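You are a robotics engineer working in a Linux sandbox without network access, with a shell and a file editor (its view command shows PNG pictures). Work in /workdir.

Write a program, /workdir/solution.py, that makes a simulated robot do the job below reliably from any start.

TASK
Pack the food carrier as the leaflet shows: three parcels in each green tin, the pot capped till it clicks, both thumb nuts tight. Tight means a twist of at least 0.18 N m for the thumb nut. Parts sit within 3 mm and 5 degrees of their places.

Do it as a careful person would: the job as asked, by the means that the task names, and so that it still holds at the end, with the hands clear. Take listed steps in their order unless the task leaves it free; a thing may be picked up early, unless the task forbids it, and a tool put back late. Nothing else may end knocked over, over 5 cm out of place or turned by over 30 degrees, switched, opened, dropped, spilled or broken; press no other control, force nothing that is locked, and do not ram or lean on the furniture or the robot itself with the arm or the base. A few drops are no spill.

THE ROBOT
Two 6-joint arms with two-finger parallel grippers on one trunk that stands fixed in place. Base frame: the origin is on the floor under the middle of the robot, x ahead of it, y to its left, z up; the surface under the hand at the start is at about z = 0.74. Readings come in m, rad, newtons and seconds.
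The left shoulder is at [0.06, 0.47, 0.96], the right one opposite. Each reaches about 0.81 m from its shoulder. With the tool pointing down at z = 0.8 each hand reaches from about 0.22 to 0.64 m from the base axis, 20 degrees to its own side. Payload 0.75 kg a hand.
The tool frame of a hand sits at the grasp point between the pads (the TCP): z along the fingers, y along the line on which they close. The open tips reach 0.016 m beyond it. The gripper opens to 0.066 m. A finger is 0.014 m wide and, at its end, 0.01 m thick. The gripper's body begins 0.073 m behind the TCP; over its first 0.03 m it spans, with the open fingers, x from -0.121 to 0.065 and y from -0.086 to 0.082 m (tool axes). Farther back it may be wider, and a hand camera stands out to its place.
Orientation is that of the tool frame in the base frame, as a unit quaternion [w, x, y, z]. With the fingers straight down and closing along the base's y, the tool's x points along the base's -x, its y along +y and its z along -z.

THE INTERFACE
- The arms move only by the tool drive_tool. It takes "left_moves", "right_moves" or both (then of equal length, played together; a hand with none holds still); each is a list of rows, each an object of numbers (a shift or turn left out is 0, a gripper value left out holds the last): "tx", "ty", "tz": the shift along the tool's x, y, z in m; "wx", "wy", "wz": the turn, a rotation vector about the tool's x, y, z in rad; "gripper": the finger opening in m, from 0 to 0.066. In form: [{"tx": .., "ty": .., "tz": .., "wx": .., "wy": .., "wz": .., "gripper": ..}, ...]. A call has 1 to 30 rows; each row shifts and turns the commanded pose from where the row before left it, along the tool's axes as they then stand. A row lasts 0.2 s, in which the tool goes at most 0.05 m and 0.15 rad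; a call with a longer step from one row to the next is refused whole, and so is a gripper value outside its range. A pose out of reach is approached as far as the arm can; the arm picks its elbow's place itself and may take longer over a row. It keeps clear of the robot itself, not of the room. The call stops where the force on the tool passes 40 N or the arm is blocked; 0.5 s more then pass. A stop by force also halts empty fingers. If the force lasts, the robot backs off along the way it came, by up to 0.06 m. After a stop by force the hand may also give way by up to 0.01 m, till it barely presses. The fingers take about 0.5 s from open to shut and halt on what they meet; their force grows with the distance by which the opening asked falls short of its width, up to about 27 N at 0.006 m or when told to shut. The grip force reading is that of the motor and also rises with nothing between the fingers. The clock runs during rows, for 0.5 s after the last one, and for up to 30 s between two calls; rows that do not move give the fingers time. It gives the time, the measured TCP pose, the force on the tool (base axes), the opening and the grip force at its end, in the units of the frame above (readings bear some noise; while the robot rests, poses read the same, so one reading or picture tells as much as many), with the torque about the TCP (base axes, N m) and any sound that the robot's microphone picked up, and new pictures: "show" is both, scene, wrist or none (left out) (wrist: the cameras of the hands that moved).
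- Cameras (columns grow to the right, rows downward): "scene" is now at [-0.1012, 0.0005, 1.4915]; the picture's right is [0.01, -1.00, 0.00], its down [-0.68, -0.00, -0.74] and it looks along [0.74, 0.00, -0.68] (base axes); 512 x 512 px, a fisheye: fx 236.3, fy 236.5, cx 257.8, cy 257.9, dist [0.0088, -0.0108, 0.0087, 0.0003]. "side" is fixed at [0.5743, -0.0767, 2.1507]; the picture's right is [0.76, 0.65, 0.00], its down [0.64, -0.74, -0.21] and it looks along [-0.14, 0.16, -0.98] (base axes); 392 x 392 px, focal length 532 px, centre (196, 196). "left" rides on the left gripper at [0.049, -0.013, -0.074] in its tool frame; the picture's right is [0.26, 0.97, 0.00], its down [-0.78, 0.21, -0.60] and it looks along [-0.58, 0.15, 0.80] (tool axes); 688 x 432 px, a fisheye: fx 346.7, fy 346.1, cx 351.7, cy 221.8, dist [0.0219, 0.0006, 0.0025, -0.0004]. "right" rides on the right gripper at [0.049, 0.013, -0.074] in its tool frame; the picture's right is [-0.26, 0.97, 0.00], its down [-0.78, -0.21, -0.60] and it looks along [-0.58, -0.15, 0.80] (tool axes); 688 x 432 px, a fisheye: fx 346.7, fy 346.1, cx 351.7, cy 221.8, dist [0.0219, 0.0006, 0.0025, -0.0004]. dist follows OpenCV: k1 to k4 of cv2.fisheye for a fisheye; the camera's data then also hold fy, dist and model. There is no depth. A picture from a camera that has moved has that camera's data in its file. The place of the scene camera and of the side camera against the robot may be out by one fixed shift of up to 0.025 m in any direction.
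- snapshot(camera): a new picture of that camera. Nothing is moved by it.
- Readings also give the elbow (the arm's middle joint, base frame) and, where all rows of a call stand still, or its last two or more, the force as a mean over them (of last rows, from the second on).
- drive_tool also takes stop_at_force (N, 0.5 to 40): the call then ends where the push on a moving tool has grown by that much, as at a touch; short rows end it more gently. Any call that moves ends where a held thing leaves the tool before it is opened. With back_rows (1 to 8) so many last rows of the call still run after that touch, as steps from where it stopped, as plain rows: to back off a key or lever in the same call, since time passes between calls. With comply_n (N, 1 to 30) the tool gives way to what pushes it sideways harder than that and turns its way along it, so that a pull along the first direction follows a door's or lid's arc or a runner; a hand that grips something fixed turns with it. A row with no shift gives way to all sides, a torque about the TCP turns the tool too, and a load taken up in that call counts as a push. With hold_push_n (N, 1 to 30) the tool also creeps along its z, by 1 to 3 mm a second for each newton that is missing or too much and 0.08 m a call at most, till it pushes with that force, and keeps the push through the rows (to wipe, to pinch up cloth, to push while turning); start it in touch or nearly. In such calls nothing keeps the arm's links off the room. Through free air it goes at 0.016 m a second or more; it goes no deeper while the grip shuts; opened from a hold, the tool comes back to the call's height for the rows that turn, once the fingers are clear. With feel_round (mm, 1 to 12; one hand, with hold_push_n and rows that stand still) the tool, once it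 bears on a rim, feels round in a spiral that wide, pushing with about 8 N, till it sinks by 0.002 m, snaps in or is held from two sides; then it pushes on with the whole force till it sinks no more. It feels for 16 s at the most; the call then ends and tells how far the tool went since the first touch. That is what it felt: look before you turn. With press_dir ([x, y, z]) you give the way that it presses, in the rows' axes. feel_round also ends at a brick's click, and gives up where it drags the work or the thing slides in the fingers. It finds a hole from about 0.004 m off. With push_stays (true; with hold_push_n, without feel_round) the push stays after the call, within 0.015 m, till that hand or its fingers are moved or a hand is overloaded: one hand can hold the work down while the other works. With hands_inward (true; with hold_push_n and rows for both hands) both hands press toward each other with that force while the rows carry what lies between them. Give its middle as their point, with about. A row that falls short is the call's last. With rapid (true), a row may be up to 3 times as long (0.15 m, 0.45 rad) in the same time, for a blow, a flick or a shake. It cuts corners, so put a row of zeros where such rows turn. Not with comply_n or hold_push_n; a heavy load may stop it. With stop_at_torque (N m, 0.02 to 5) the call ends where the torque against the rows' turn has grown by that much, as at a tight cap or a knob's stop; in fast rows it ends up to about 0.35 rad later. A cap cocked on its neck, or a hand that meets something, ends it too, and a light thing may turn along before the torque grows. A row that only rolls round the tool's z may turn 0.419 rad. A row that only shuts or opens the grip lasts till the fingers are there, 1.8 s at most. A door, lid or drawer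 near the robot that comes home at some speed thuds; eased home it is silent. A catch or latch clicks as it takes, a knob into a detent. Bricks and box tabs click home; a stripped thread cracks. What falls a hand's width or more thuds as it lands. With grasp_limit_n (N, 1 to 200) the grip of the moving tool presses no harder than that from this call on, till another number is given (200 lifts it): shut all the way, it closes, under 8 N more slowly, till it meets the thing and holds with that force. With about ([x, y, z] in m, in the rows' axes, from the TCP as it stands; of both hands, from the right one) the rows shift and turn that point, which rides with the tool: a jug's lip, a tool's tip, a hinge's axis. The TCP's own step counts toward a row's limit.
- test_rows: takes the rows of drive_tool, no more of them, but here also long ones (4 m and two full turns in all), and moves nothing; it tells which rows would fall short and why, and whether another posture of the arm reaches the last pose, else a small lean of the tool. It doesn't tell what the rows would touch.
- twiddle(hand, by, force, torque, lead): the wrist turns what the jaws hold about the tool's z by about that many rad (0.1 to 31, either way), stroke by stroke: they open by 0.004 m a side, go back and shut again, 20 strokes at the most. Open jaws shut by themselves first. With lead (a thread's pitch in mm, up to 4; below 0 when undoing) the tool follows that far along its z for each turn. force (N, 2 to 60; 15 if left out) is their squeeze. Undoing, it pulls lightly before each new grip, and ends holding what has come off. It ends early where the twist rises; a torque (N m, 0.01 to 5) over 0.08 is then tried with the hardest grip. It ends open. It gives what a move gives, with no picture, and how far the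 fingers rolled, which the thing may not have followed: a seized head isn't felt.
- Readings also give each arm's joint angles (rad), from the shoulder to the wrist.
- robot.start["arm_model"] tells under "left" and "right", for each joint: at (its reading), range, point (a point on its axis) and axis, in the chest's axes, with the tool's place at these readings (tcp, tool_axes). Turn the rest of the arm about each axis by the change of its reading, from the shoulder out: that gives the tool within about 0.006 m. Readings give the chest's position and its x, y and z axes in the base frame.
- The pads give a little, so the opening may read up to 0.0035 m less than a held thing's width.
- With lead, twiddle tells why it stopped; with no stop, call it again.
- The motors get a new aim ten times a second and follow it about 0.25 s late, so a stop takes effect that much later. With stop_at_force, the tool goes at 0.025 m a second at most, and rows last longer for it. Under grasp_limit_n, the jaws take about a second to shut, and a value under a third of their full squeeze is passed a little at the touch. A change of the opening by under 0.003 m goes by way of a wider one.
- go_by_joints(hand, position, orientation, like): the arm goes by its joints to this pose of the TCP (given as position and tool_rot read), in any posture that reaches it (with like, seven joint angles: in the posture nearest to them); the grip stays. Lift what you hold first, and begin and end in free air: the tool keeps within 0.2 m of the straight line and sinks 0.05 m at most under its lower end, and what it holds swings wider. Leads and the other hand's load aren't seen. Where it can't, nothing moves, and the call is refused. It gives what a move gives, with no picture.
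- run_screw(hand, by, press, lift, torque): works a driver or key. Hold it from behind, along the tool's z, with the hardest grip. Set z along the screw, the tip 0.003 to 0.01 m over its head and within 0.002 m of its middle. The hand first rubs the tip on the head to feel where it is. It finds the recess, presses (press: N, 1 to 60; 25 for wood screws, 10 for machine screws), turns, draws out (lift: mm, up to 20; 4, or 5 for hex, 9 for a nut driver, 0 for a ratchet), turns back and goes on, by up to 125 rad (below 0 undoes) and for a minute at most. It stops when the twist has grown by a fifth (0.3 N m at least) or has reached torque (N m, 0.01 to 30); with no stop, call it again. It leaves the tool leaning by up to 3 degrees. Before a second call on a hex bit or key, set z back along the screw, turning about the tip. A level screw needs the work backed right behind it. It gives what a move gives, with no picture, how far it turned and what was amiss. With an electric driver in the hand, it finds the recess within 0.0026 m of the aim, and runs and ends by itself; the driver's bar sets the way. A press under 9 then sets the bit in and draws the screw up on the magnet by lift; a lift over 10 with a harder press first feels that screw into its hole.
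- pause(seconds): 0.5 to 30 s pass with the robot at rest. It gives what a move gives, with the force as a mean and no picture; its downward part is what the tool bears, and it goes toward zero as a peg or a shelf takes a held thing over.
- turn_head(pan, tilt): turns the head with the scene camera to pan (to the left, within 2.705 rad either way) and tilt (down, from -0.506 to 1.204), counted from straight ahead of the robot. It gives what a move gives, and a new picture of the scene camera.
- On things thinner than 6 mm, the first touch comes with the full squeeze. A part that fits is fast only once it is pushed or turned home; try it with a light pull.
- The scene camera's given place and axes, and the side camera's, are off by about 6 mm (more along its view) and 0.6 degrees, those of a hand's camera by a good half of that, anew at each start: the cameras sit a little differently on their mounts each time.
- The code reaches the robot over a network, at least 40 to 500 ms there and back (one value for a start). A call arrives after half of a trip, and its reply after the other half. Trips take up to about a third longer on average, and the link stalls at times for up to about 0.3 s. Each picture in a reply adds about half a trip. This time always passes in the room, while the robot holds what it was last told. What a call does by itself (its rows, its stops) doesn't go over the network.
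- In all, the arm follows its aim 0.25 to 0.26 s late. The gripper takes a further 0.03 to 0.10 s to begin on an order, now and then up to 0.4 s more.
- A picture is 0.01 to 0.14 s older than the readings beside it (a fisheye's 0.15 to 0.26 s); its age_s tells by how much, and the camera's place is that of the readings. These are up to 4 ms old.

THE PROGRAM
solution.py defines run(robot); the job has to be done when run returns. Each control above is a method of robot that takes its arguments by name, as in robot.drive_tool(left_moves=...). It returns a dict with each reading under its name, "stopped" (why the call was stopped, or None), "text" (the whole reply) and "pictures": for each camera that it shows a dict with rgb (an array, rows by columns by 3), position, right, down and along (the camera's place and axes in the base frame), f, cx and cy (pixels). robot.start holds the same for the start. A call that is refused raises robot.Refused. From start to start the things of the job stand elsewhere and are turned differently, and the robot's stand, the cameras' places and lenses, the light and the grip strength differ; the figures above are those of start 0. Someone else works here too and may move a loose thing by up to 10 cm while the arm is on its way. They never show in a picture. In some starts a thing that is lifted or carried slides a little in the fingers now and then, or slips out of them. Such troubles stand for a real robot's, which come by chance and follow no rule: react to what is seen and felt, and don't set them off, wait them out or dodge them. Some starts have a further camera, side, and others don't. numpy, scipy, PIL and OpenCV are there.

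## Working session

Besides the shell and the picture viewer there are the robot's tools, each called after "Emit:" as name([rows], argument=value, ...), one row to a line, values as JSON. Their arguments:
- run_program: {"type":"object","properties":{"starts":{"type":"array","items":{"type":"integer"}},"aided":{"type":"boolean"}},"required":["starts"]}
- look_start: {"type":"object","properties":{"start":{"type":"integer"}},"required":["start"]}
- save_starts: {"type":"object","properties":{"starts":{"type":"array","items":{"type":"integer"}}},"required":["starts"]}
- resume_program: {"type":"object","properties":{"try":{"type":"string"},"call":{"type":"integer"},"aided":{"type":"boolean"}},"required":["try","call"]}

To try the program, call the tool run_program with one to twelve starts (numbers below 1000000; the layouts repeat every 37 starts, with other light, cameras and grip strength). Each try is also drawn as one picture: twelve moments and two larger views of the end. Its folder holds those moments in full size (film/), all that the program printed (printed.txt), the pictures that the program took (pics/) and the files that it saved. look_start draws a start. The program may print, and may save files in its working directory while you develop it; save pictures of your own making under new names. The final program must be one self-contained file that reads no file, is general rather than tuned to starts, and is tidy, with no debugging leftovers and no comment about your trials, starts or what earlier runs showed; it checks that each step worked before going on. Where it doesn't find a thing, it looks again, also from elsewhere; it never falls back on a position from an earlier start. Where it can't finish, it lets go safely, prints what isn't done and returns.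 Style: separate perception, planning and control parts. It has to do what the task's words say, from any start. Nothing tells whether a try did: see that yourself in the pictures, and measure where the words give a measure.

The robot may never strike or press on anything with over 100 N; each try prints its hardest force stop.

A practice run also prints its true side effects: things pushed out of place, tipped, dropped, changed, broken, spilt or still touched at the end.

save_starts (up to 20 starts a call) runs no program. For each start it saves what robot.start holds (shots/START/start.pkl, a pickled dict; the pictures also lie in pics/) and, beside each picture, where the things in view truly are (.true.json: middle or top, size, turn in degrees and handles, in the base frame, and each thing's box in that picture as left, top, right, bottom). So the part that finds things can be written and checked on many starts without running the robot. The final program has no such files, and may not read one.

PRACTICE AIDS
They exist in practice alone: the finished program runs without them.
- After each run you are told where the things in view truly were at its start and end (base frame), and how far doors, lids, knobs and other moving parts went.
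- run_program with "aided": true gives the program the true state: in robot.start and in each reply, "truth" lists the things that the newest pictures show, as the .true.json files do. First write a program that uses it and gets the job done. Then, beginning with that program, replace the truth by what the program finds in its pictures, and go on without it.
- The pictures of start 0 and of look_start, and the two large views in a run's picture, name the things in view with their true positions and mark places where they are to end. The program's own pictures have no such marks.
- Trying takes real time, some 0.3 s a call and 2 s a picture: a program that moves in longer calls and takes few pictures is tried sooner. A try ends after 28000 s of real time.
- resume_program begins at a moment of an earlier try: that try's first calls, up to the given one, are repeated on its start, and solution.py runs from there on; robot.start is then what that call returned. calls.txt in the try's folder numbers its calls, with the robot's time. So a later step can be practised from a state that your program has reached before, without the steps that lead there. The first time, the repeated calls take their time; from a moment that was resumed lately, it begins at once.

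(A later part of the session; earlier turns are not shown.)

View /workdir/v/a.png

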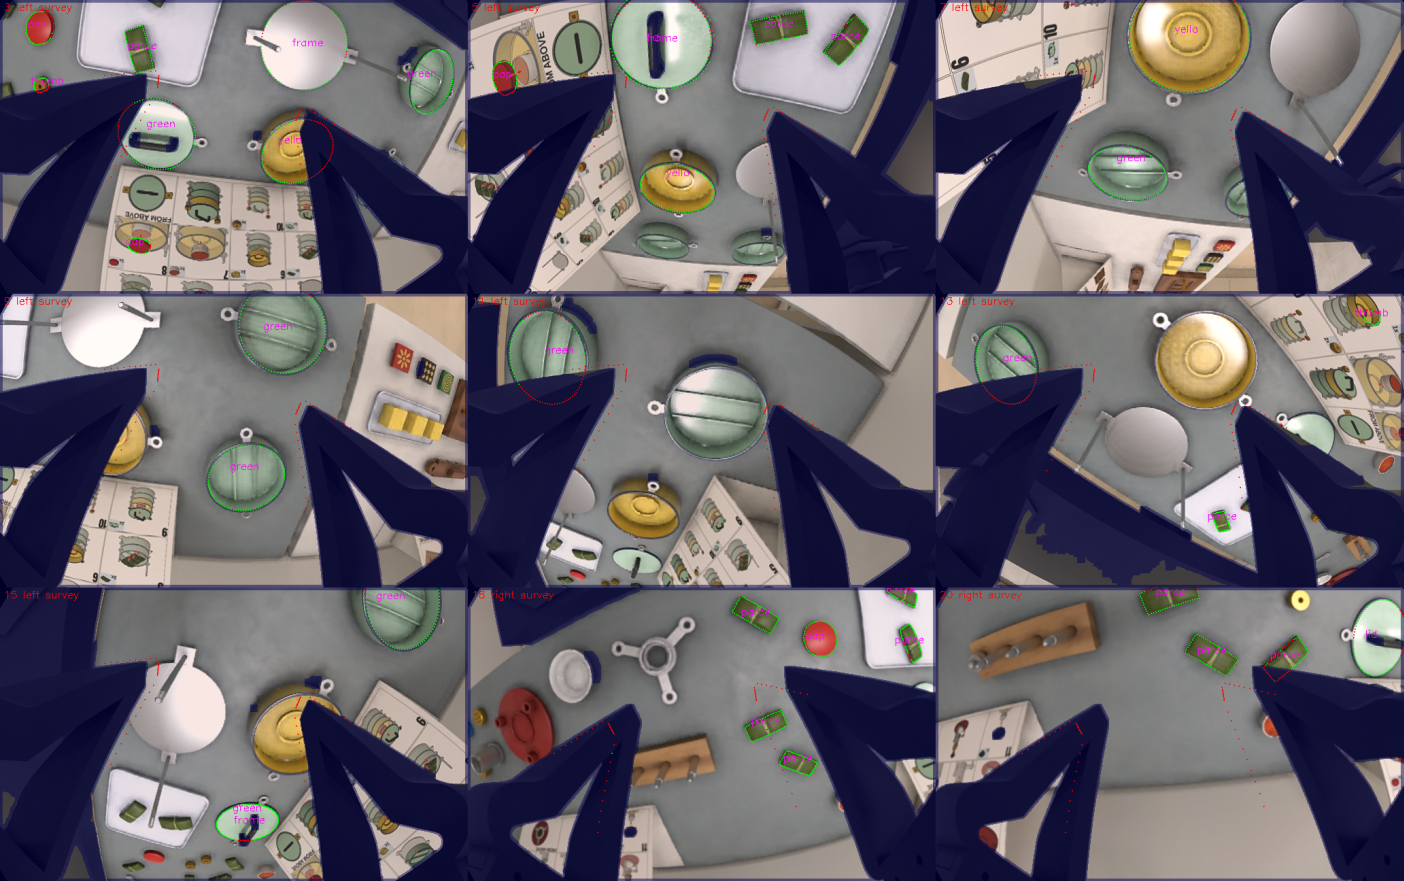

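```bash
cd /workdir; ls; ls dev src; wc -l src/* dev/*; cat src/a_head.py src/b_dims.py src/k_chain.py
```

```text
bx.sh
dev
mk.py
mont.py
pics
runs
shots
solution.py
src
start0
stats.py
v
dev:
a3.py
arm0.py
arm1.py
base.py
data.py
e1.py
e2.py
e3.py
e4.py
fing.py
fing2.py
finger.npy
finger2.npy
fitkin.py
kin.py
log.py
model0.py
sfm.py
util.py
x1.py
x2.py

src:
a_head.py
b_dims.py
c_pictures.py
d_outlines.py
e_fit.py
f_detect.py
k_chain.py
   96 src/a_head.py
   47 src/b_dims.py
  149 src/c_pictures.py
  138 src/d_outlines.py
  157 src/e_fit.py
  116 src/f_detect.py
   36 src/k_chain.py
   10 dev/a3.py
   49 dev/arm0.py
   62 dev/arm1.py
   41 dev/base.py
   41 dev/data.py
   20 dev/e1.py
   31 dev/e2.py
   52 dev/e3.py
   27 dev/e4.py
   67 dev/fing.py
   36 dev/fing2.py
    1 dev/finger.npy
    1 dev/finger2.npy
   39 dev/fitkin.py
   26 dev/kin.py
   19 dev/log.py
    1 dev/model0.py
   85 dev/sfm.py
   24 dev/util.py
   25 dev/x1.py
   39 dev/x2.py
 1435 total
"""Packs the food carrier: tins, parcels, pot, cap, lid and thumb nuts, in the leaflet's order.

Poses are 4x4 matrices in the base frame; lengths are in m and angles in rad.
"""
import itertools
from dataclasses import dataclass, field

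import cv2
import numpy as np
from scipy.ndimage import map_coordinates
from scipy.spatial.transform import Rotation

MM = 0.001
DEG = np.pi / 180
UP = np.array([0.0, 0.0, 1.0])


# ======================================================================================
# Geometry
# ======================================================================================

def turn(rotvec):
    """Rotation matrix of a rotation vector."""
    return cv2.Rodrigues(np.asarray(rotvec, float))[0]


def rotvec_of(matrix):
    return Rotation.from_matrix(matrix[:3, :3]).as_rotvec()


def pose(position=(0, 0, 0), rotation=None):
    out = np.eye(4)
    out[:3, 3] = position
    if rotation is not None:
        out[:3, :3] = rotation
    return out


def upright(x, y, z, yaw=0.0):
    return pose((x, y, z), turn(UP * yaw))


def inverse(p):
    return pose(-p[:3, :3].T @ p[:3, 3], p[:3, :3].T)


def apply(p, points):
    return np.asarray(points, float) @ p[:3, :3].T + p[:3, 3]


def shifted(p, shift):
    return pose(p[:3, 3] + shift, p[:3, :3])


def raised(p, height):
    return shifted(p, UP * height)


def at_height(p, z):
    return raised(p, z - p[2, 3])


def nudged(p, step):
    """The pose shifted by step[:3] and turned about its own origin by step[3:], in the outer axes."""
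    return pose(p[:3, 3] + step[:3], turn(step[3:]) @ p[:3, :3])


def difference(a, b):
    """The step that nudges pose b onto pose a."""
    return np.r_[a[:3, 3] - b[:3, 3], rotvec_of(a[:3, :3] @ b[:3, :3].T)]


def yaw_of(p):
    return np.arctan2(p[1, 0], p[0, 0])


def tilt_of(p):
    return np.arccos(min(1.0, abs(p[2, 2])))


def wrapped(angle, period=2 * np.pi):
    return (angle + period / 2) % period - period / 2


def unit(v):
    return v / (np.linalg.norm(v, axis=-1, keepdims=True) + 1e-12)


def heading(angle):
    angle = np.asarray(angle, float)
    return np.stack([np.cos(angle), np.sin(angle), 0 * angle], -1)


def tool_down(position, yaw=0.0, pitch=0.0):
    """A tool pose with the fingers down; the hand's camera looks along the yaw, and a pitch swings the tips that way."""
    return pose(position, turn(UP * yaw) @ turn((0, -pitch, 0)) @ np.diag([-1.0, 1.0, -1.0]))


# ======================================================================================
# The parts. Each has its origin in the middle of its foot and its x along its length.
# ======================================================================================

TABLE_Z = 0.74


@dataclass
class Size:
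    bead_r: float = 65.3 * MM
    bead_z: float = 36.3 * MM
    bead_t: float = 1.7 * MM
    lid_bead_r: float = 64.5 * MM
    lid_bead_z: float = 7 * MM
    lid_bead_t: float = 1.5 * MM
    rod_x: float = 79 * MM
    ear_r: float = 9.5 * MM
    hole_r: float = 4.5 * MM
    ear_z: float = 32 * MM
    lid_ear_z: float = 8 * MM
    plate_r: float = 70 * MM
    plate_z: float = 3 * MM
    tab_x: float = 92 * MM
    tab_y: float = 11 * MM
    rod_z: float = 138 * MM
    tip_r: float = 2.5 * MM
    rod_r: float = 3 * MM
    nut_r: float = 12.5 * MM
    nut_z: float = 16 * MM
    bore_r: float = 3.2 * MM
    cap_r: float = 27.5 * MM
    cap_z: float = 10 * MM
    pot_r: float = 24 * MM
    pot_z: float = 26 * MM
    pot_foot_r: float = 21 * MM
    paste_r: float = 22 * MM
    paste_z: float = 23 * MM
    parcel_x: float = 33 * MM
    parcel_y: float = 14.5 * MM
    parcel_z: float = 17 * MM
    parcel_end: float = 3 * MM
    parcel_round: float = 5 * MM


S = Size()


class Chain:
    """The kinematics of one arm, from the robot's own arm model."""

    def __init__(self, model, chest):
        self.used = [j for j, axis in enumerate(model['axis']) if np.any(axis)]
        self.rest = np.array(model['at'])[self.used]
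        self.limits = np.array(model['range'])[self.used]
        self.points = apply(chest, np.array(model['point'])[self.used])
        self.axes = unit(np.array(model['axis'])[self.used]) @ chest[:3, :3].T
        self.tool = chest @ pose(model['tcp'], Rotation.from_matrix(np.array(model['tool_axes']).T).as_matrix())
        self.shoulder = self.points[1]

    def forward(self, joints):
        """The tool's pose and its Jacobian."""
        rotation, shift = np.eye(3), np.zeros(3)
        points, axes = np.empty((6, 3)), np.empty((6, 3))
        for j, angle in enumerate(joints - self.rest):
            points[j], axes[j] = rotation @ self.points[j] + shift, rotation @ self.axes[j]
            rotation = rotation @ turn(self.axes[j] * angle)
            shift = points[j] - rotation @ self.points[j]
        tool = pose(shift, rotation) @ self.tool
        return tool, np.vstack([np.cross(axes, tool[:3, 3] - points).T, axes.T])

    def solve(self, target, seed):
        """The joint angles near the seed that give the pose, or None."""
        joints = seed.copy()
        for _ in range(30):
            tool, jacobian = self.forward(joints)
            error = difference(target, tool)
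            if np.abs(error).max() < 1e-6:
                return joints
            step = np.linalg.solve(jacobian.T @ jacobian + 1e-7 * np.eye(6), jacobian.T @ error)
            joints = joints + step * min(1.0, 0.5 / np.abs(step).max())
        return None
```

```bash
cd /workdir; cat src/c_pictures.py src/d_outlines.py
```

```text
# ======================================================================================
# Perception: pictures
# ======================================================================================

class Estimate:
    """A pose that is fitted to pictures, with where it is expected and how far off that may be."""

    def __init__(self, expected, spread):
        self.pose = expected
        self.expect(expected, spread)

    def expect(self, expected, spread):
        self.expected, self.spread = expected, np.array(spread, float)

    def error(self):
        return difference(self.pose, self.expected)

    def move(self, step):
        self.pose = nudged(self.pose, step)


class JointOffsets:
    """How far the joints truly stand from their readings."""

    def __init__(self):
        self.angles, self.spread = np.zeros(6), np.full(6, 2 * DEG)

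    def error(self):
        return self.angles

    def move(self, step):
        self.angles = self.angles + step


class Lens:
    """A fisheye lens."""

    def __init__(self, data):
        self.focal = np.array([data['f'], data.get('fy', data['f'])])
        self.centre = np.array([data['cx'], data['cy']])
        self.dist = np.array(data['dist'], float)
        self.size = np.array(data['rgb'].shape[1::-1])

    def stretch(self, angle):
        return 1 + np.polyval(np.r_[self.dist[::-1], 0], angle * angle)

    def pixels(self, points):
        radius = np.hypot(points[..., 0], points[..., 1]) + 1e-12
        angle = np.minimum(np.arctan2(radius, points[..., 2]), 1.6)
        return self.centre + self.focal * points[..., :2] * (angle * self.stretch(angle) / radius)[..., None]

    def rays(self, pixels):
        flat = (pixels - self.centre) / self.focal
        radius = angle = np.linalg.norm(flat, axis=-1, keepdims=True) + 1e-12
        for _ in range(5):
            angle = radius / self.stretch(angle)
        return np.concatenate([flat * np.sin(angle) / radius, np.cos(angle)], -1)


class HandCamera:
    """The camera on one hand, with all that has to be learnt before its pictures can be measured."""

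    def __init__(self, chain, data, joints):
        self.chain, self.lens = chain, Lens(data)
        axes = Rotation.from_matrix(np.array([data['right'], data['down'], data['along']]).T).as_matrix()
        self.mount = Estimate(inverse(chain.forward(joints)[0]) @ pose(data['position'], axes), [3 * MM] * 3 + [0.35 * DEG] * 3)
        self.offsets = JointOffsets()
        self.table_colours = []


class Picture:
    """A hand camera's picture, in colours balanced so that the table is a neutral grey of 1."""

    CHANNELS = {'bright': (1 / 3, 1 / 3, 1 / 3), 'dark': (-1 / 3, -1 / 3, -1 / 3), 'navy': (0, -1, 1), 'not navy': (0, 1, -1),
                'yellow': (0.5, 0.5, -1), 'red': (1, -1, 0)}

    def __init__(self, camera, rgb, joints, opening):
        self.camera, self.lens, self.joints, self.opening = camera, camera.lens, joints, opening
        self.wobble = Estimate(pose(), [0.4 * MM] * 3 + [0.1 * DEG] * 3)
        self._arm_state = None
        self.rgb = np.asarray(rgb)
        self.white = self._table_colour()
        self.blocked = self._black_things()

    def _table_colour(self):
        """The exposure comes from this picture, the colour cast from all of this camera's."""
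        grid = np.stack(np.meshgrid(*(np.arange(0, n, 6) for n in self.lens.size)), -1).reshape(-1, 2)
        spots, colours = self.on_plane(grid, TABLE_Z), self.rgb[grid[:, 1], grid[:, 0]] + 1.0
        likely = (spots[:, 0] > 0.2) & (spots[:, 0] < 0.7) & (np.abs(spots[:, 1]) < 0.6)
        likely &= (colours.min(1) > 55) & (colours.max(1) < 1.45 * colours.min(1))
        known = self.camera.table_colours
        if likely.sum() > 300:
            logs = np.log(colours[likely])
            mode = np.median(logs, 0)
            for _ in range(4):
                off = logs - mode
                closeness = np.exp(-off.var(1) / 0.03 ** 2 - (off.mean(1) / 0.25) ** 2)
                mode = closeness @ logs / closeness.sum()
            known.append(np.exp(mode))
            usual = np.median(known, 0)
            return usual * np.clip(np.exp(mode).mean() / usual.mean(), 0.75, 1.3)
        return np.median(known, 0) if known else np.full(3, 128.0)

    def _black_things(self):
        """Where fingers, arms or the lid's handle hide what lies behind them."""
        colour = self.colours(1.5)
        top, low = colour.max(2), colour.min(2)
        black = ((top < 0.5) & (top - low < 0.05 + 0.15 * top)).astype(np.uint8)
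        black = cv2.morphologyEx(black, cv2.MORPH_OPEN, np.ones((5, 5), np.uint8))
        black[[0, -1]] = black[:, [0, -1]] = 1
        return cv2.dilate(black, np.ones((7, 7), np.uint8)) > 0

    def colours(self, blur=0.7):
        return cv2.GaussianBlur(self.rgb.astype(np.float32), (0, 0), blur) / self.white.astype(np.float32)

    def arm_state(self):
        """The tool's true pose and the arm's Jacobian."""
        angles = self.camera.offsets.angles
        if self._arm_state is None or self._arm_state[0] is not angles:
            self._arm_state = (angles, *self.camera.chain.forward(self.joints + angles))
        return self._arm_state[1:]

    @property
    def tool(self):
        return nudged(self.arm_state()[0], self.wobble.error())

    @property
    def eye(self):
        return self.tool @ self.camera.mount.pose

    def project(self, points):
        return self.lens.pixels(apply(inverse(self.eye), points))

    def on_plane(self, pixels, z):
        eye = self.eye
        rays = self.lens.rays(np.asarray(pixels, float)) @ eye[:3, :3].T
        return eye[:3, 3] + rays * ((z - eye[2, 3]) / np.minimum(rays[..., 2:], -1e-3))

    def sample(self, pixels):
        """Balanced colours at these pixels, and whether each can be seen."""
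        flat = pixels.reshape(-1, 2).T[::-1]
        colours = np.stack([map_coordinates(self.rgb[..., c], flat, np.float32, order=1) for c in range(3)], -1) / self.white
        return colours.reshape(*pixels.shape[:-1], 3), self.clear(pixels)

    def clear(self, pixels):
        spots = np.clip(np.rint(pixels), 0, self.lens.size - 1).astype(int)
        return ~self.blocked[spots[..., 1], spots[..., 0]]


# ======================================================================================
# Perception: the outlines that the parts show to a camera
# ======================================================================================

@dataclass
class Curve:
    """An edge of a part. Seen from the camera, the channel is higher on the left of the tangents."""
    name: str
    points: np.ndarray
    tangents: np.ndarray
    channel: str
    contrast: float
    reach: float = 1.0

    def only(self, keep):
        return Curve(self.name, self.points[keep], self.tangents[keep], self.channel, self.contrast, self.reach)


def circle(radius, z, count, x=0.0):
    angles = (np.arange(count) + 0.5) * 2 * np.pi / count
    return heading(angles) * radius + (x, 0, z), heading(angles + np.pi / 2)


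def segment(start, end, count):
    return np.linspace(start, end, count), np.tile(unit(np.subtract(end, start)), (count, 1))


def joined(*pieces):
    return tuple(np.vstack(part) for part in zip(*pieces))


def flanks(points, tangents, radius, eye):
    """The two outlines of a tube: the one on its right, and the one on its left, which runs backward."""
    side = unit(np.cross(tangents, eye - points)) * radius
    return (points + side, tangents), (points - side, -tangents)


def silhouette(cloud, eye, count):
    """The outline of a convex body that is given by points on it."""
    ahead = unit(cloud.mean(0) - eye)
    right = unit(np.cross(ahead, (0.3, 1.0, 0.0)))
    rays = cloud - eye
    flat = rays @ np.array([right, np.cross(right, ahead)]).T / (rays @ ahead)[:, None]
    order = cv2.convexHull((flat * 1000).astype(np.float32), returnPoints=False)[:, 0]
    order = np.r_[order, order[0]]
    way = np.r_[0, np.cumsum(np.linalg.norm(np.diff(flat[order], axis=0), axis=1))]

    def along(shares):
        return np.stack([np.interp(shares % 1 * way[-1], way, cloud[order, c]) for c in range(3)], -1)

    shares = np.arange(count) / count
    return along(shares), unit(along(shares + 0.3 / count) - along(shares - 0.3 / count))


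def hidden_by_drum(points, eye, radius, top, x=0.0):
    """Whether an upright cylinder with this top stands between the points and the eye."""
    shares = np.clip((top - points[:, 2]) / (eye[2] - points[:, 2]), 0, 1)
    way = points[:, None] + (eye - points)[:, None] * (shares[:, None] * np.linspace(0.2, 1, 8))[..., None]
    return (np.hypot(way[..., 0] - x, way[..., 1]) < radius).any(1) & (shares > 0)


def rim_curves(eye, radius, z, thickness):
    outer, inner = flanks(*circle(radius, z, 90), thickness, eye)
    return [Curve('rim', *inner, 'navy', 0.12), Curve('rim outside', *outer, 'navy', 0.08, 2.5 * MM)]


def ear_curves(eye, z, rim_r, rim_z):
    curves = []
    for x in (-S.rod_x, S.rod_x):
        points, tangents = circle(S.hole_r, z, 14, x)
        for curve in (Curve('ear', *circle(S.ear_r, z, 28, x), 'bright', 0.1, 3 * MM), Curve('hole', points, -tangents, 'bright', 0.1, 2 * MM)):
            free = np.abs(curve.points[:, 0]) > S.rod_x - 5.5 * MM
            curves.append(curve.only(free & ~hidden_by_drum(curve.points, eye, rim_r + 1.5 * MM, rim_z)))
    return curves


def tin_outline(eye):
    return rim_curves(eye, S.bead_r, S.bead_z, S.bead_t) + ear_curves(eye, S.ear_z, S.bead_r + S.bead_t, S.bead_z + S.bead_t)


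def lid_outline(eye):
    return rim_curves(eye, S.lid_bead_r, S.lid_bead_z, S.lid_bead_t) + ear_curves(eye, S.lid_ear_z, S.lid_bead_r + S.lid_bead_t, S.lid_bead_z + S.lid_bead_t)


def frame_outline(eye):
    plate = Curve('rim', *circle(S.plate_r, S.plate_z, 90), 'bright', 0.1)
    curves = [plate.only(np.abs(plate.points[:, 1]) > S.tab_y + 3 * MM)]
    near, far, y, z = S.plate_r + 3 * MM, S.tab_x, S.tab_y, S.plate_z
    tab = joined(segment((near, -y, z), (far - 2 * MM, -y, z), 7), segment((far, 2 * MM - y, z), (far, y - 2 * MM, z), 7),
                 segment((far - 2 * MM, y, z), (near, y, z), 7))
    for side in (-1, 1):
        curves.append(Curve('tab', *(part * (side, side, 1) for part in tab), 'bright', 0.1, 4 * MM))
        curves.append(Curve('tip', *circle(S.tip_r, S.rod_z, 14, side * S.rod_x), 'bright', 0.15, 2 * MM))
    return curves


def drum(radius, height):
    return np.vstack([circle(radius, z, 48)[0] for z in (0, height)])


def nut_outline(eye):
    return [Curve('rim', *silhouette(drum(S.nut_r, S.nut_z), eye, 48), 'yellow', 0.2)]


def cap_outline(eye):
    return [Curve('rim', *silhouette(drum(S.cap_r, S.cap_z), eye, 60), 'red', 0.2)]


def pot_outline(eye):
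    paste = Curve('rim', *circle(S.paste_r, S.paste_z, 48), 'red', 0.2)
    lip = Curve('rim', *circle(S.paste_r, S.pot_z, 48), 'red', 0.2)
    far = (paste.points[:, :2] @ eye[:2] < 0)[:, None]
    return [Curve('rim', np.where(far, paste.points, lip.points), paste.tangents, 'red', 0.2)]


def parcel_outline(eye):
    """A parcel is a pillow: full in the middle, thin at its ends."""
    cloud = []
    for along in np.linspace(-1, 1, 11):
        half = S.parcel_z / 2 - (S.parcel_z / 2 - S.parcel_end) * along ** 4
        for angle in np.linspace(0, 2 * np.pi, 16, endpoint=False):
            cloud.append((along * S.parcel_x, np.sign(np.cos(angle)) * (S.parcel_y - S.parcel_round) + S.parcel_round * np.cos(angle),
                          S.parcel_z / 2 + half * np.sin(angle)))
    return [Curve('rim', *silhouette(np.array(cloud), eye, 64), 'yellow', 0.1)]


# One finger's tip edge and the two edges that run back from it, in the tool's axes with y counted from the pad.
FINGER_EDGES = np.array([(13.9, 14.1, -12.0), (8.9, 0.1, 15.9), (-1.2, -0.1, 15.2), (-17.7, 4.4, -30.0)]) * MM


def finger_outline(opening):
    corners = FINGER_EDGES + (0, opening / 2, 0)
    points, tangents = joined(*(segment(a + (b - a) * margin, b - (b - a) * margin, 10)
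                                for a, b, margin in zip(corners, corners[1:], (0.08, 0.22, 0.08))))
    mirror = np.array([1, -1, 1])
    return [Curve('finger', *joined((points, -tangents), (points * mirror, tangents * mirror)), 'dark', 0.25)]
```

```bash
cd /workdir; cat src/e_fit.py src/f_detect.py
```

```text
# ======================================================================================
# Perception: fitting outlines to pictures
# ======================================================================================

ON_TABLE = np.array([30 * MM, 30 * MM, 0.3 * MM, 0.1 * DEG, 0.1 * DEG, 30 * DEG])
ROUGHLY_ON_TABLE = np.array([30 * MM, 30 * MM, 20 * MM, 4 * DEG, 4 * DEG, 30 * DEG])


class Thing(Estimate):
    """A part, and where it is believed to be."""

    def __init__(self, kind, expected, spread=ON_TABLE):
        super().__init__(expected, spread)
        self.kind = kind

    @property
    def position(self):
        return self.pose[:3, 3]

    def curves(self, picture, names=None):
        eye = apply(inverse(self.pose), picture.eye[:3, 3])
        return [c for c in self.kind.outline(eye) if len(c.points) and (names is None or c.name in names)]


def edge_profiles(picture, placed, curve, steps):
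    """The fall of the curve's channel across it, at these steps along its normals in the picture."""
    spots = picture.project(apply(placed, curve.points))
    ahead = unit(picture.project(apply(placed, curve.points + curve.tangents * 0.1 * MM)) - spots)
    normals = ahead[:, ::-1] * (-1, 1)
    wide = np.r_[steps[0] - 1, steps[0] - 0.5, steps, steps[-1] + 0.5, steps[-1] + 1]
    colours, clear = picture.sample(spots[:, None] + normals[:, None] * wide[None, :, None])
    values = colours @ np.array(Picture.CHANNELS[curve.channel])
    if curve.name == 'finger':
        return spots, normals, (values[:, :-4] - values[:, 4:]) * (values[:, :-4] > -0.6) / (0.5 - values[:, :-4])
    return spots, normals, np.where(clear[:, 2:-2], values[:, :-4] - values[:, 4:], np.nan)


class Sighting:
    """The edges of a thing as one picture shows them. Without a thing, those of the camera's own fingers."""

    EDGE_NOISE, EDGE_BIAS = 0.6, 0.3

    def __init__(self, picture, thing=None, names=None):
        self.picture, self.thing, self.names = picture, thing, names

    @property
    def placed(self):
        return self.thing.pose if self.thing else self.picture.tool

    def measure(self, reach):
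        """Looks for each edge up to so many pixels from where it should be."""
        picture, placed = self.picture, self.placed
        curves = self.thing.curves(picture, self.names) if self.thing else finger_outline(picture.opening)
        found, eye = [], picture.eye[:3, 3]
        for group, curve in enumerate(curves):
            span = min(reach, max(2.0, curve.reach * picture.lens.focal[0] / np.linalg.norm(apply(placed, curve.points[0]) - eye)))
            steps = np.arange(-np.ceil(span) - 1, np.ceil(span) + 1.1, 0.5)
            spots, normals, falls = edge_profiles(picture, placed, curve, steps)
            rows, visible = np.arange(len(spots)), np.isfinite(falls[:, len(steps) // 2])
            best = 2 + np.argmax(np.nan_to_num(falls * (1 - 0.4 * (steps / (span + 1)) ** 2))[:, 2:-2], 1)
            around = np.stack([falls[rows, best + k] for k in (-2, 0, 2)])
            low, peak, high = np.nan_to_num(around)
            good = np.isfinite(around).all(0) & (peak > curve.contrast / 2) & (peak >= low) & (peak >= high)
            offsets = steps[best] + np.clip((high - low) / (2 * (2 * peak - low - high) + 1e-9), -0.5, 0.5)
            weights = good * np.clip(peak / curve.contrast, 0, 1) ** 2
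            found.append((curve.points, spots + normals * offsets[:, None], normals, weights, visible,
                          np.full(len(rows), group), np.full(len(rows), curve.name)))
        self.points, self.spots, self.normals, self.weights, self.visible, self.groups, self.labels = (np.concatenate(f) for f in zip(*found))

    def misses(self):
        """How many pixels each edge should lie outside of where it was seen."""
        return ((self.picture.project(apply(self.placed, self.points)) - self.spots) * self.normals).sum(1)

    def support(self, *names, within=1.5):
        """The share of these edges that fit, among all of them and among those in view."""
        chosen = np.isin(self.labels, names or ('rim',))
        fitting = (chosen & (self.weights > 0.25) & (np.abs(self.misses()) < within)).sum()
        return fitting / max(chosen.sum(), 1), fitting / max((chosen & self.visible).sum(), 1)

    def equations(self, tolerance):
        """The normal equations for a step of the thing; each curve may look a little fat or thin as a whole."""
        picture, placed = self.picture, self.placed
        points = apply(placed, self.points)
        pixels = picture.project(points[:, None] + np.eye(4, 3) * 1e-5)
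        slopes = ((pixels[:, :3] - pixels[:, 3:]) * self.normals[:, None]).sum(2) / 1e-5
        misses = ((pixels[:, 3] - self.spots) * self.normals).sum(1)
        weights = self.weights / (1 + (misses / tolerance) ** 2) ** 2 / (self.EDGE_NOISE * max(1, tolerance / 2)) ** 2
        rows = np.c_[slopes, np.cross(points - placed[:3, 3], slopes), misses]
        normal = rows.T @ (rows * weights[:, None])
        for group in np.unique(self.groups):
            share = weights * (self.groups == group)
            normal -= np.outer(share @ rows, share @ rows) / (share.sum() + self.EDGE_BIAS ** -2)
        return normal[:6, :6], normal[:6, 6]

    def links(self):
        """For each estimate that matters here, the step of the thing that would look like its own step."""
        picture, origin = self.picture, self.placed[:3, 3]
        tool, jacobian = picture.arm_state()

        def seen_from(pivot):
            matrix = -np.eye(6)
            matrix[:3, 3:] = np.cross(np.eye(3), origin - pivot)
            return matrix

        links = [(picture.camera.mount, seen_from(picture.eye[:3, 3]) @ np.kron(np.eye(2), tool[:3, :3]))]
        if self.thing:
            at_tool = seen_from(tool[:3, 3])
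            links += [(self.thing, np.eye(6)), (picture.wobble, at_tool), (picture.camera.offsets, at_tool @ jacobian)]
        return links


def adjust(sightings, free, tolerance, rounds=3):
    """Moves the free estimates so that the measured edges fit. Returns their remaining uncertainty."""
    place = {id(estimate): slice(6 * k, 6 * k + 6) for k, estimate in enumerate(free)}
    trust = np.concatenate([estimate.spread for estimate in free]) ** -2.0
    for _ in range(rounds):
        matrix, slope = np.diag(trust), trust * np.concatenate([estimate.error() for estimate in free])
        for sighting in sightings:
            normal, pull = sighting.equations(tolerance)
            links = [(place[id(estimate)], link) for estimate, link in sighting.links() if id(estimate) in place]
            for rows, left in links:
                slope[rows] += left.T @ pull
                for columns, right in links:
                    matrix[rows, columns] += left.T @ normal @ right
        step = -np.linalg.solve(matrix, slope)
        for estimate in free:
            estimate.move(step[place[id(estimate)]])
    return np.sqrt(np.diag(np.linalg.inv(matrix))).reshape(-1, 6)


def fit(sightings, free, reaches=(10, 5, 3, 3)):
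    """Measures and adjusts in turn, looking less and less far."""
    for reach in reaches:
        for sighting in sightings:
            sighting.measure(reach)
        doubt = adjust(sightings, free, max(1.2, reach * 0.6) if reach > 3 else 1.2)
    return doubt


def find_yaw(thing, pictures, names):
    """Turns a round thing to where its ears or tabs show best. Returns how well they stand out."""
    angles = np.arange(0, np.pi, 1.5 * DEG)
    scores, counts = np.zeros(len(angles)), np.zeros(len(angles))
    for picture in pictures:
        eye = picture.eye[:3, 3]
        for k, angle in enumerate(angles):
            placed = thing.pose @ upright(0, 0, 0, angle)
            curves = [c for c in thing.kind.outline(apply(inverse(placed), eye)) if c.name in names]
            merged = Curve('', *joined(*((c.points, c.tangents) for c in curves)), 'bright', 0.1)
            falls = edge_profiles(picture, placed, merged, np.arange(-1, 1.1, 0.5))[2].mean(1)
            scores[k] += np.nansum(np.tanh(falls / merged.contrast))
            counts[k] += np.isfinite(falls).sum()
    scores /= counts + 20
    thing.pose = thing.expected = thing.pose @ upright(0, 0, 0, angles[np.argmax(scores)])
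    return scores.max()


# ======================================================================================
# Perception: finding the parts
# ======================================================================================

def shades(colours):
    """Brightness, and how red against green and how yellow against blue a colour is."""
    red, green, blue = np.moveaxis(colours, -1, 0)
    bright = (red + green + blue) / 3 + 1e-3
    return bright, (red - green) / bright, ((red + green) / 2 - blue) / bright


def is_mint(bright, red, yellow):
    return (red < -0.05) & (yellow > -0.02) & (yellow < 0.36) & (bright > 0.45)


def is_golden(bright, red, yellow):
    return (yellow > 0.35) & (red > 0.0) & (red < 0.75 * yellow)


def is_brass(bright, red, yellow):
    return (yellow > 0.5) & (red > 0.03) & (red < 0.66 * yellow)


def is_steel(bright, red, yellow):
    return (bright > 1.12) & (np.abs(red) < 0.12) & (np.abs(yellow) < 0.16)


def is_leaf(bright, red, yellow):
    return (yellow > 0.26) & (red < 0.03) & (red > -0.8 * yellow) & (bright > 0.17)


def is_red(bright, red, yellow):
    return (red > 0.55) & (yellow < 0.5 * red + 0.17)


def is_paste(bright, red, yellow):
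    return (red > 0.55) & (yellow > 0.5 * red + 0.17) & (yellow < 0.5 * red + 0.7)


@dataclass(frozen=True)
class Kind:
    """A kind of part. From above it shows as a patch of its colour, of this half length and width, at this height."""
    name: str
    outline: object
    has_colour: object
    half_size: tuple
    level: float
    height: float
    yaw_marks: tuple = ()


EARS = ('ear', 'hole')
FRAME = Kind('frame', frame_outline, is_steel, (70 * MM,), 3 * MM, 138 * MM, ('tab',))
GREEN_TIN = Kind('green tin', tin_outline, is_mint, (63.5 * MM,), 36 * MM, 38 * MM, EARS)
SAUCE_TIN = Kind('yellow tin', tin_outline, is_golden, (63.5 * MM,), 36 * MM, 38 * MM, EARS)
LID = Kind('lid', lid_outline, is_mint, (63 * MM,), 8 * MM, 44 * MM, EARS)
PARCEL = Kind('parcel', parcel_outline, is_leaf, (33 * MM, 15.5 * MM), 10 * MM, 17 * MM)
POT = Kind('pot', pot_outline, is_paste, (22 * MM,), 24 * MM, 26 * MM)
CAP = Kind('cap', cap_outline, is_red, (28 * MM,), 6 * MM, 10 * MM)
NUT = Kind('thumb nut', nut_outline, is_brass, (14 * MM,), 8 * MM, 16 * MM)

WORK_AREA = np.array([(0.12, -0.6), (0.82, 0.8)])
CELL = 2 * MM


def patch_kernels(kind, yaw):
    """Masks for the inner margin of a kind's patch and for the band round it."""
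    cells = int(max(kind.half_size) / CELL) + 7
    x, y = np.mgrid[-cells:cells + 1, -cells:cells + 1] * CELL
    if len(kind.half_size) == 1:
        outside = np.hypot(x, y) - kind.half_size[0]
    else:
        along, across = x * np.cos(yaw) + y * np.sin(yaw), y * np.cos(yaw) - x * np.sin(yaw)
        outside = np.maximum(np.abs(along) - kind.half_size[0], np.abs(across) - kind.half_size[1])
    masks = (outside < -1 * MM) & (outside > -15 * MM), (outside > 1 * MM) & (outside < 7 * MM)
    return [(mask / mask.sum()).astype(np.float32) for mask in masks]


def patches(picture, kind, foot=TABLE_Z, least=0.55):
    """The poses at which a view from above shows a patch of this kind's colour and shape, best first."""
    eye = picture.eye[:3, 3]
    z = foot + kind.level
    radius = 1.5 * (eye[2] - z)
    low, high = np.maximum(WORK_AREA[0], eye[:2] - radius), np.minimum(WORK_AREA[1], eye[:2] + radius)
    if np.any(high - low < 0.05):
        return []
    x, y = np.mgrid[low[0]:high[0]:CELL, low[1]:high[1]:CELL]
    colours, clear = picture.sample(picture.project(np.stack([x, y, 0 * x + z], -1)))
    clear = (clear & (np.hypot(x - eye[0], y - eye[1]) < radius)).astype(np.float32)
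    coloured = kind.has_colour(*shades(colours)) * clear
    yaws = [0.0] if len(kind.half_size) == 1 else np.arange(0, np.pi, 10 * DEG)
    scores = []
    for yaw in yaws:
        (inner, inner_seen), (band, band_seen) = ([cv2.filter2D(image, -1, kernel, borderType=cv2.BORDER_CONSTANT) for image in (coloured, clear)]
                                                  for kernel in patch_kernels(kind, yaw))
        scores.append(inner / np.maximum(inner_seen, 0.6) - band / np.maximum(band_seen, 0.3))
    best, found = np.max(scores, 0), []
    while best.max() > least and len(found) < 10:
        cell = np.unravel_index(np.argmax(best), best.shape)
        found.append(upright(x[cell], y[cell], foot, yaws[int(np.argmax([score[cell] for score in scores]))]))
        best[np.hypot(x - x[cell], y - y[cell]) < 1.8 * min(kind.half_size)] = 0
    return found


def detect(picture, kind, spread=ON_TABLE, foot=TABLE_Z):
    """Sightings of all things of this kind whose outline fits the picture."""
    found = []
    for guess in patches(picture, kind, foot):
        sighting = Sighting(picture, Thing(kind, guess, spread), ('rim',))
        fit([sighting], [sighting.thing], (12, 8, 5, 3) if kind.yaw_marks else (6, 4, 3))
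        of_all, of_visible = sighting.support(within=1.5 if kind.yaw_marks else 2.5)
        if of_all > 0.45 and of_visible > 0.7:
            found.append(sighting)
    return found
```

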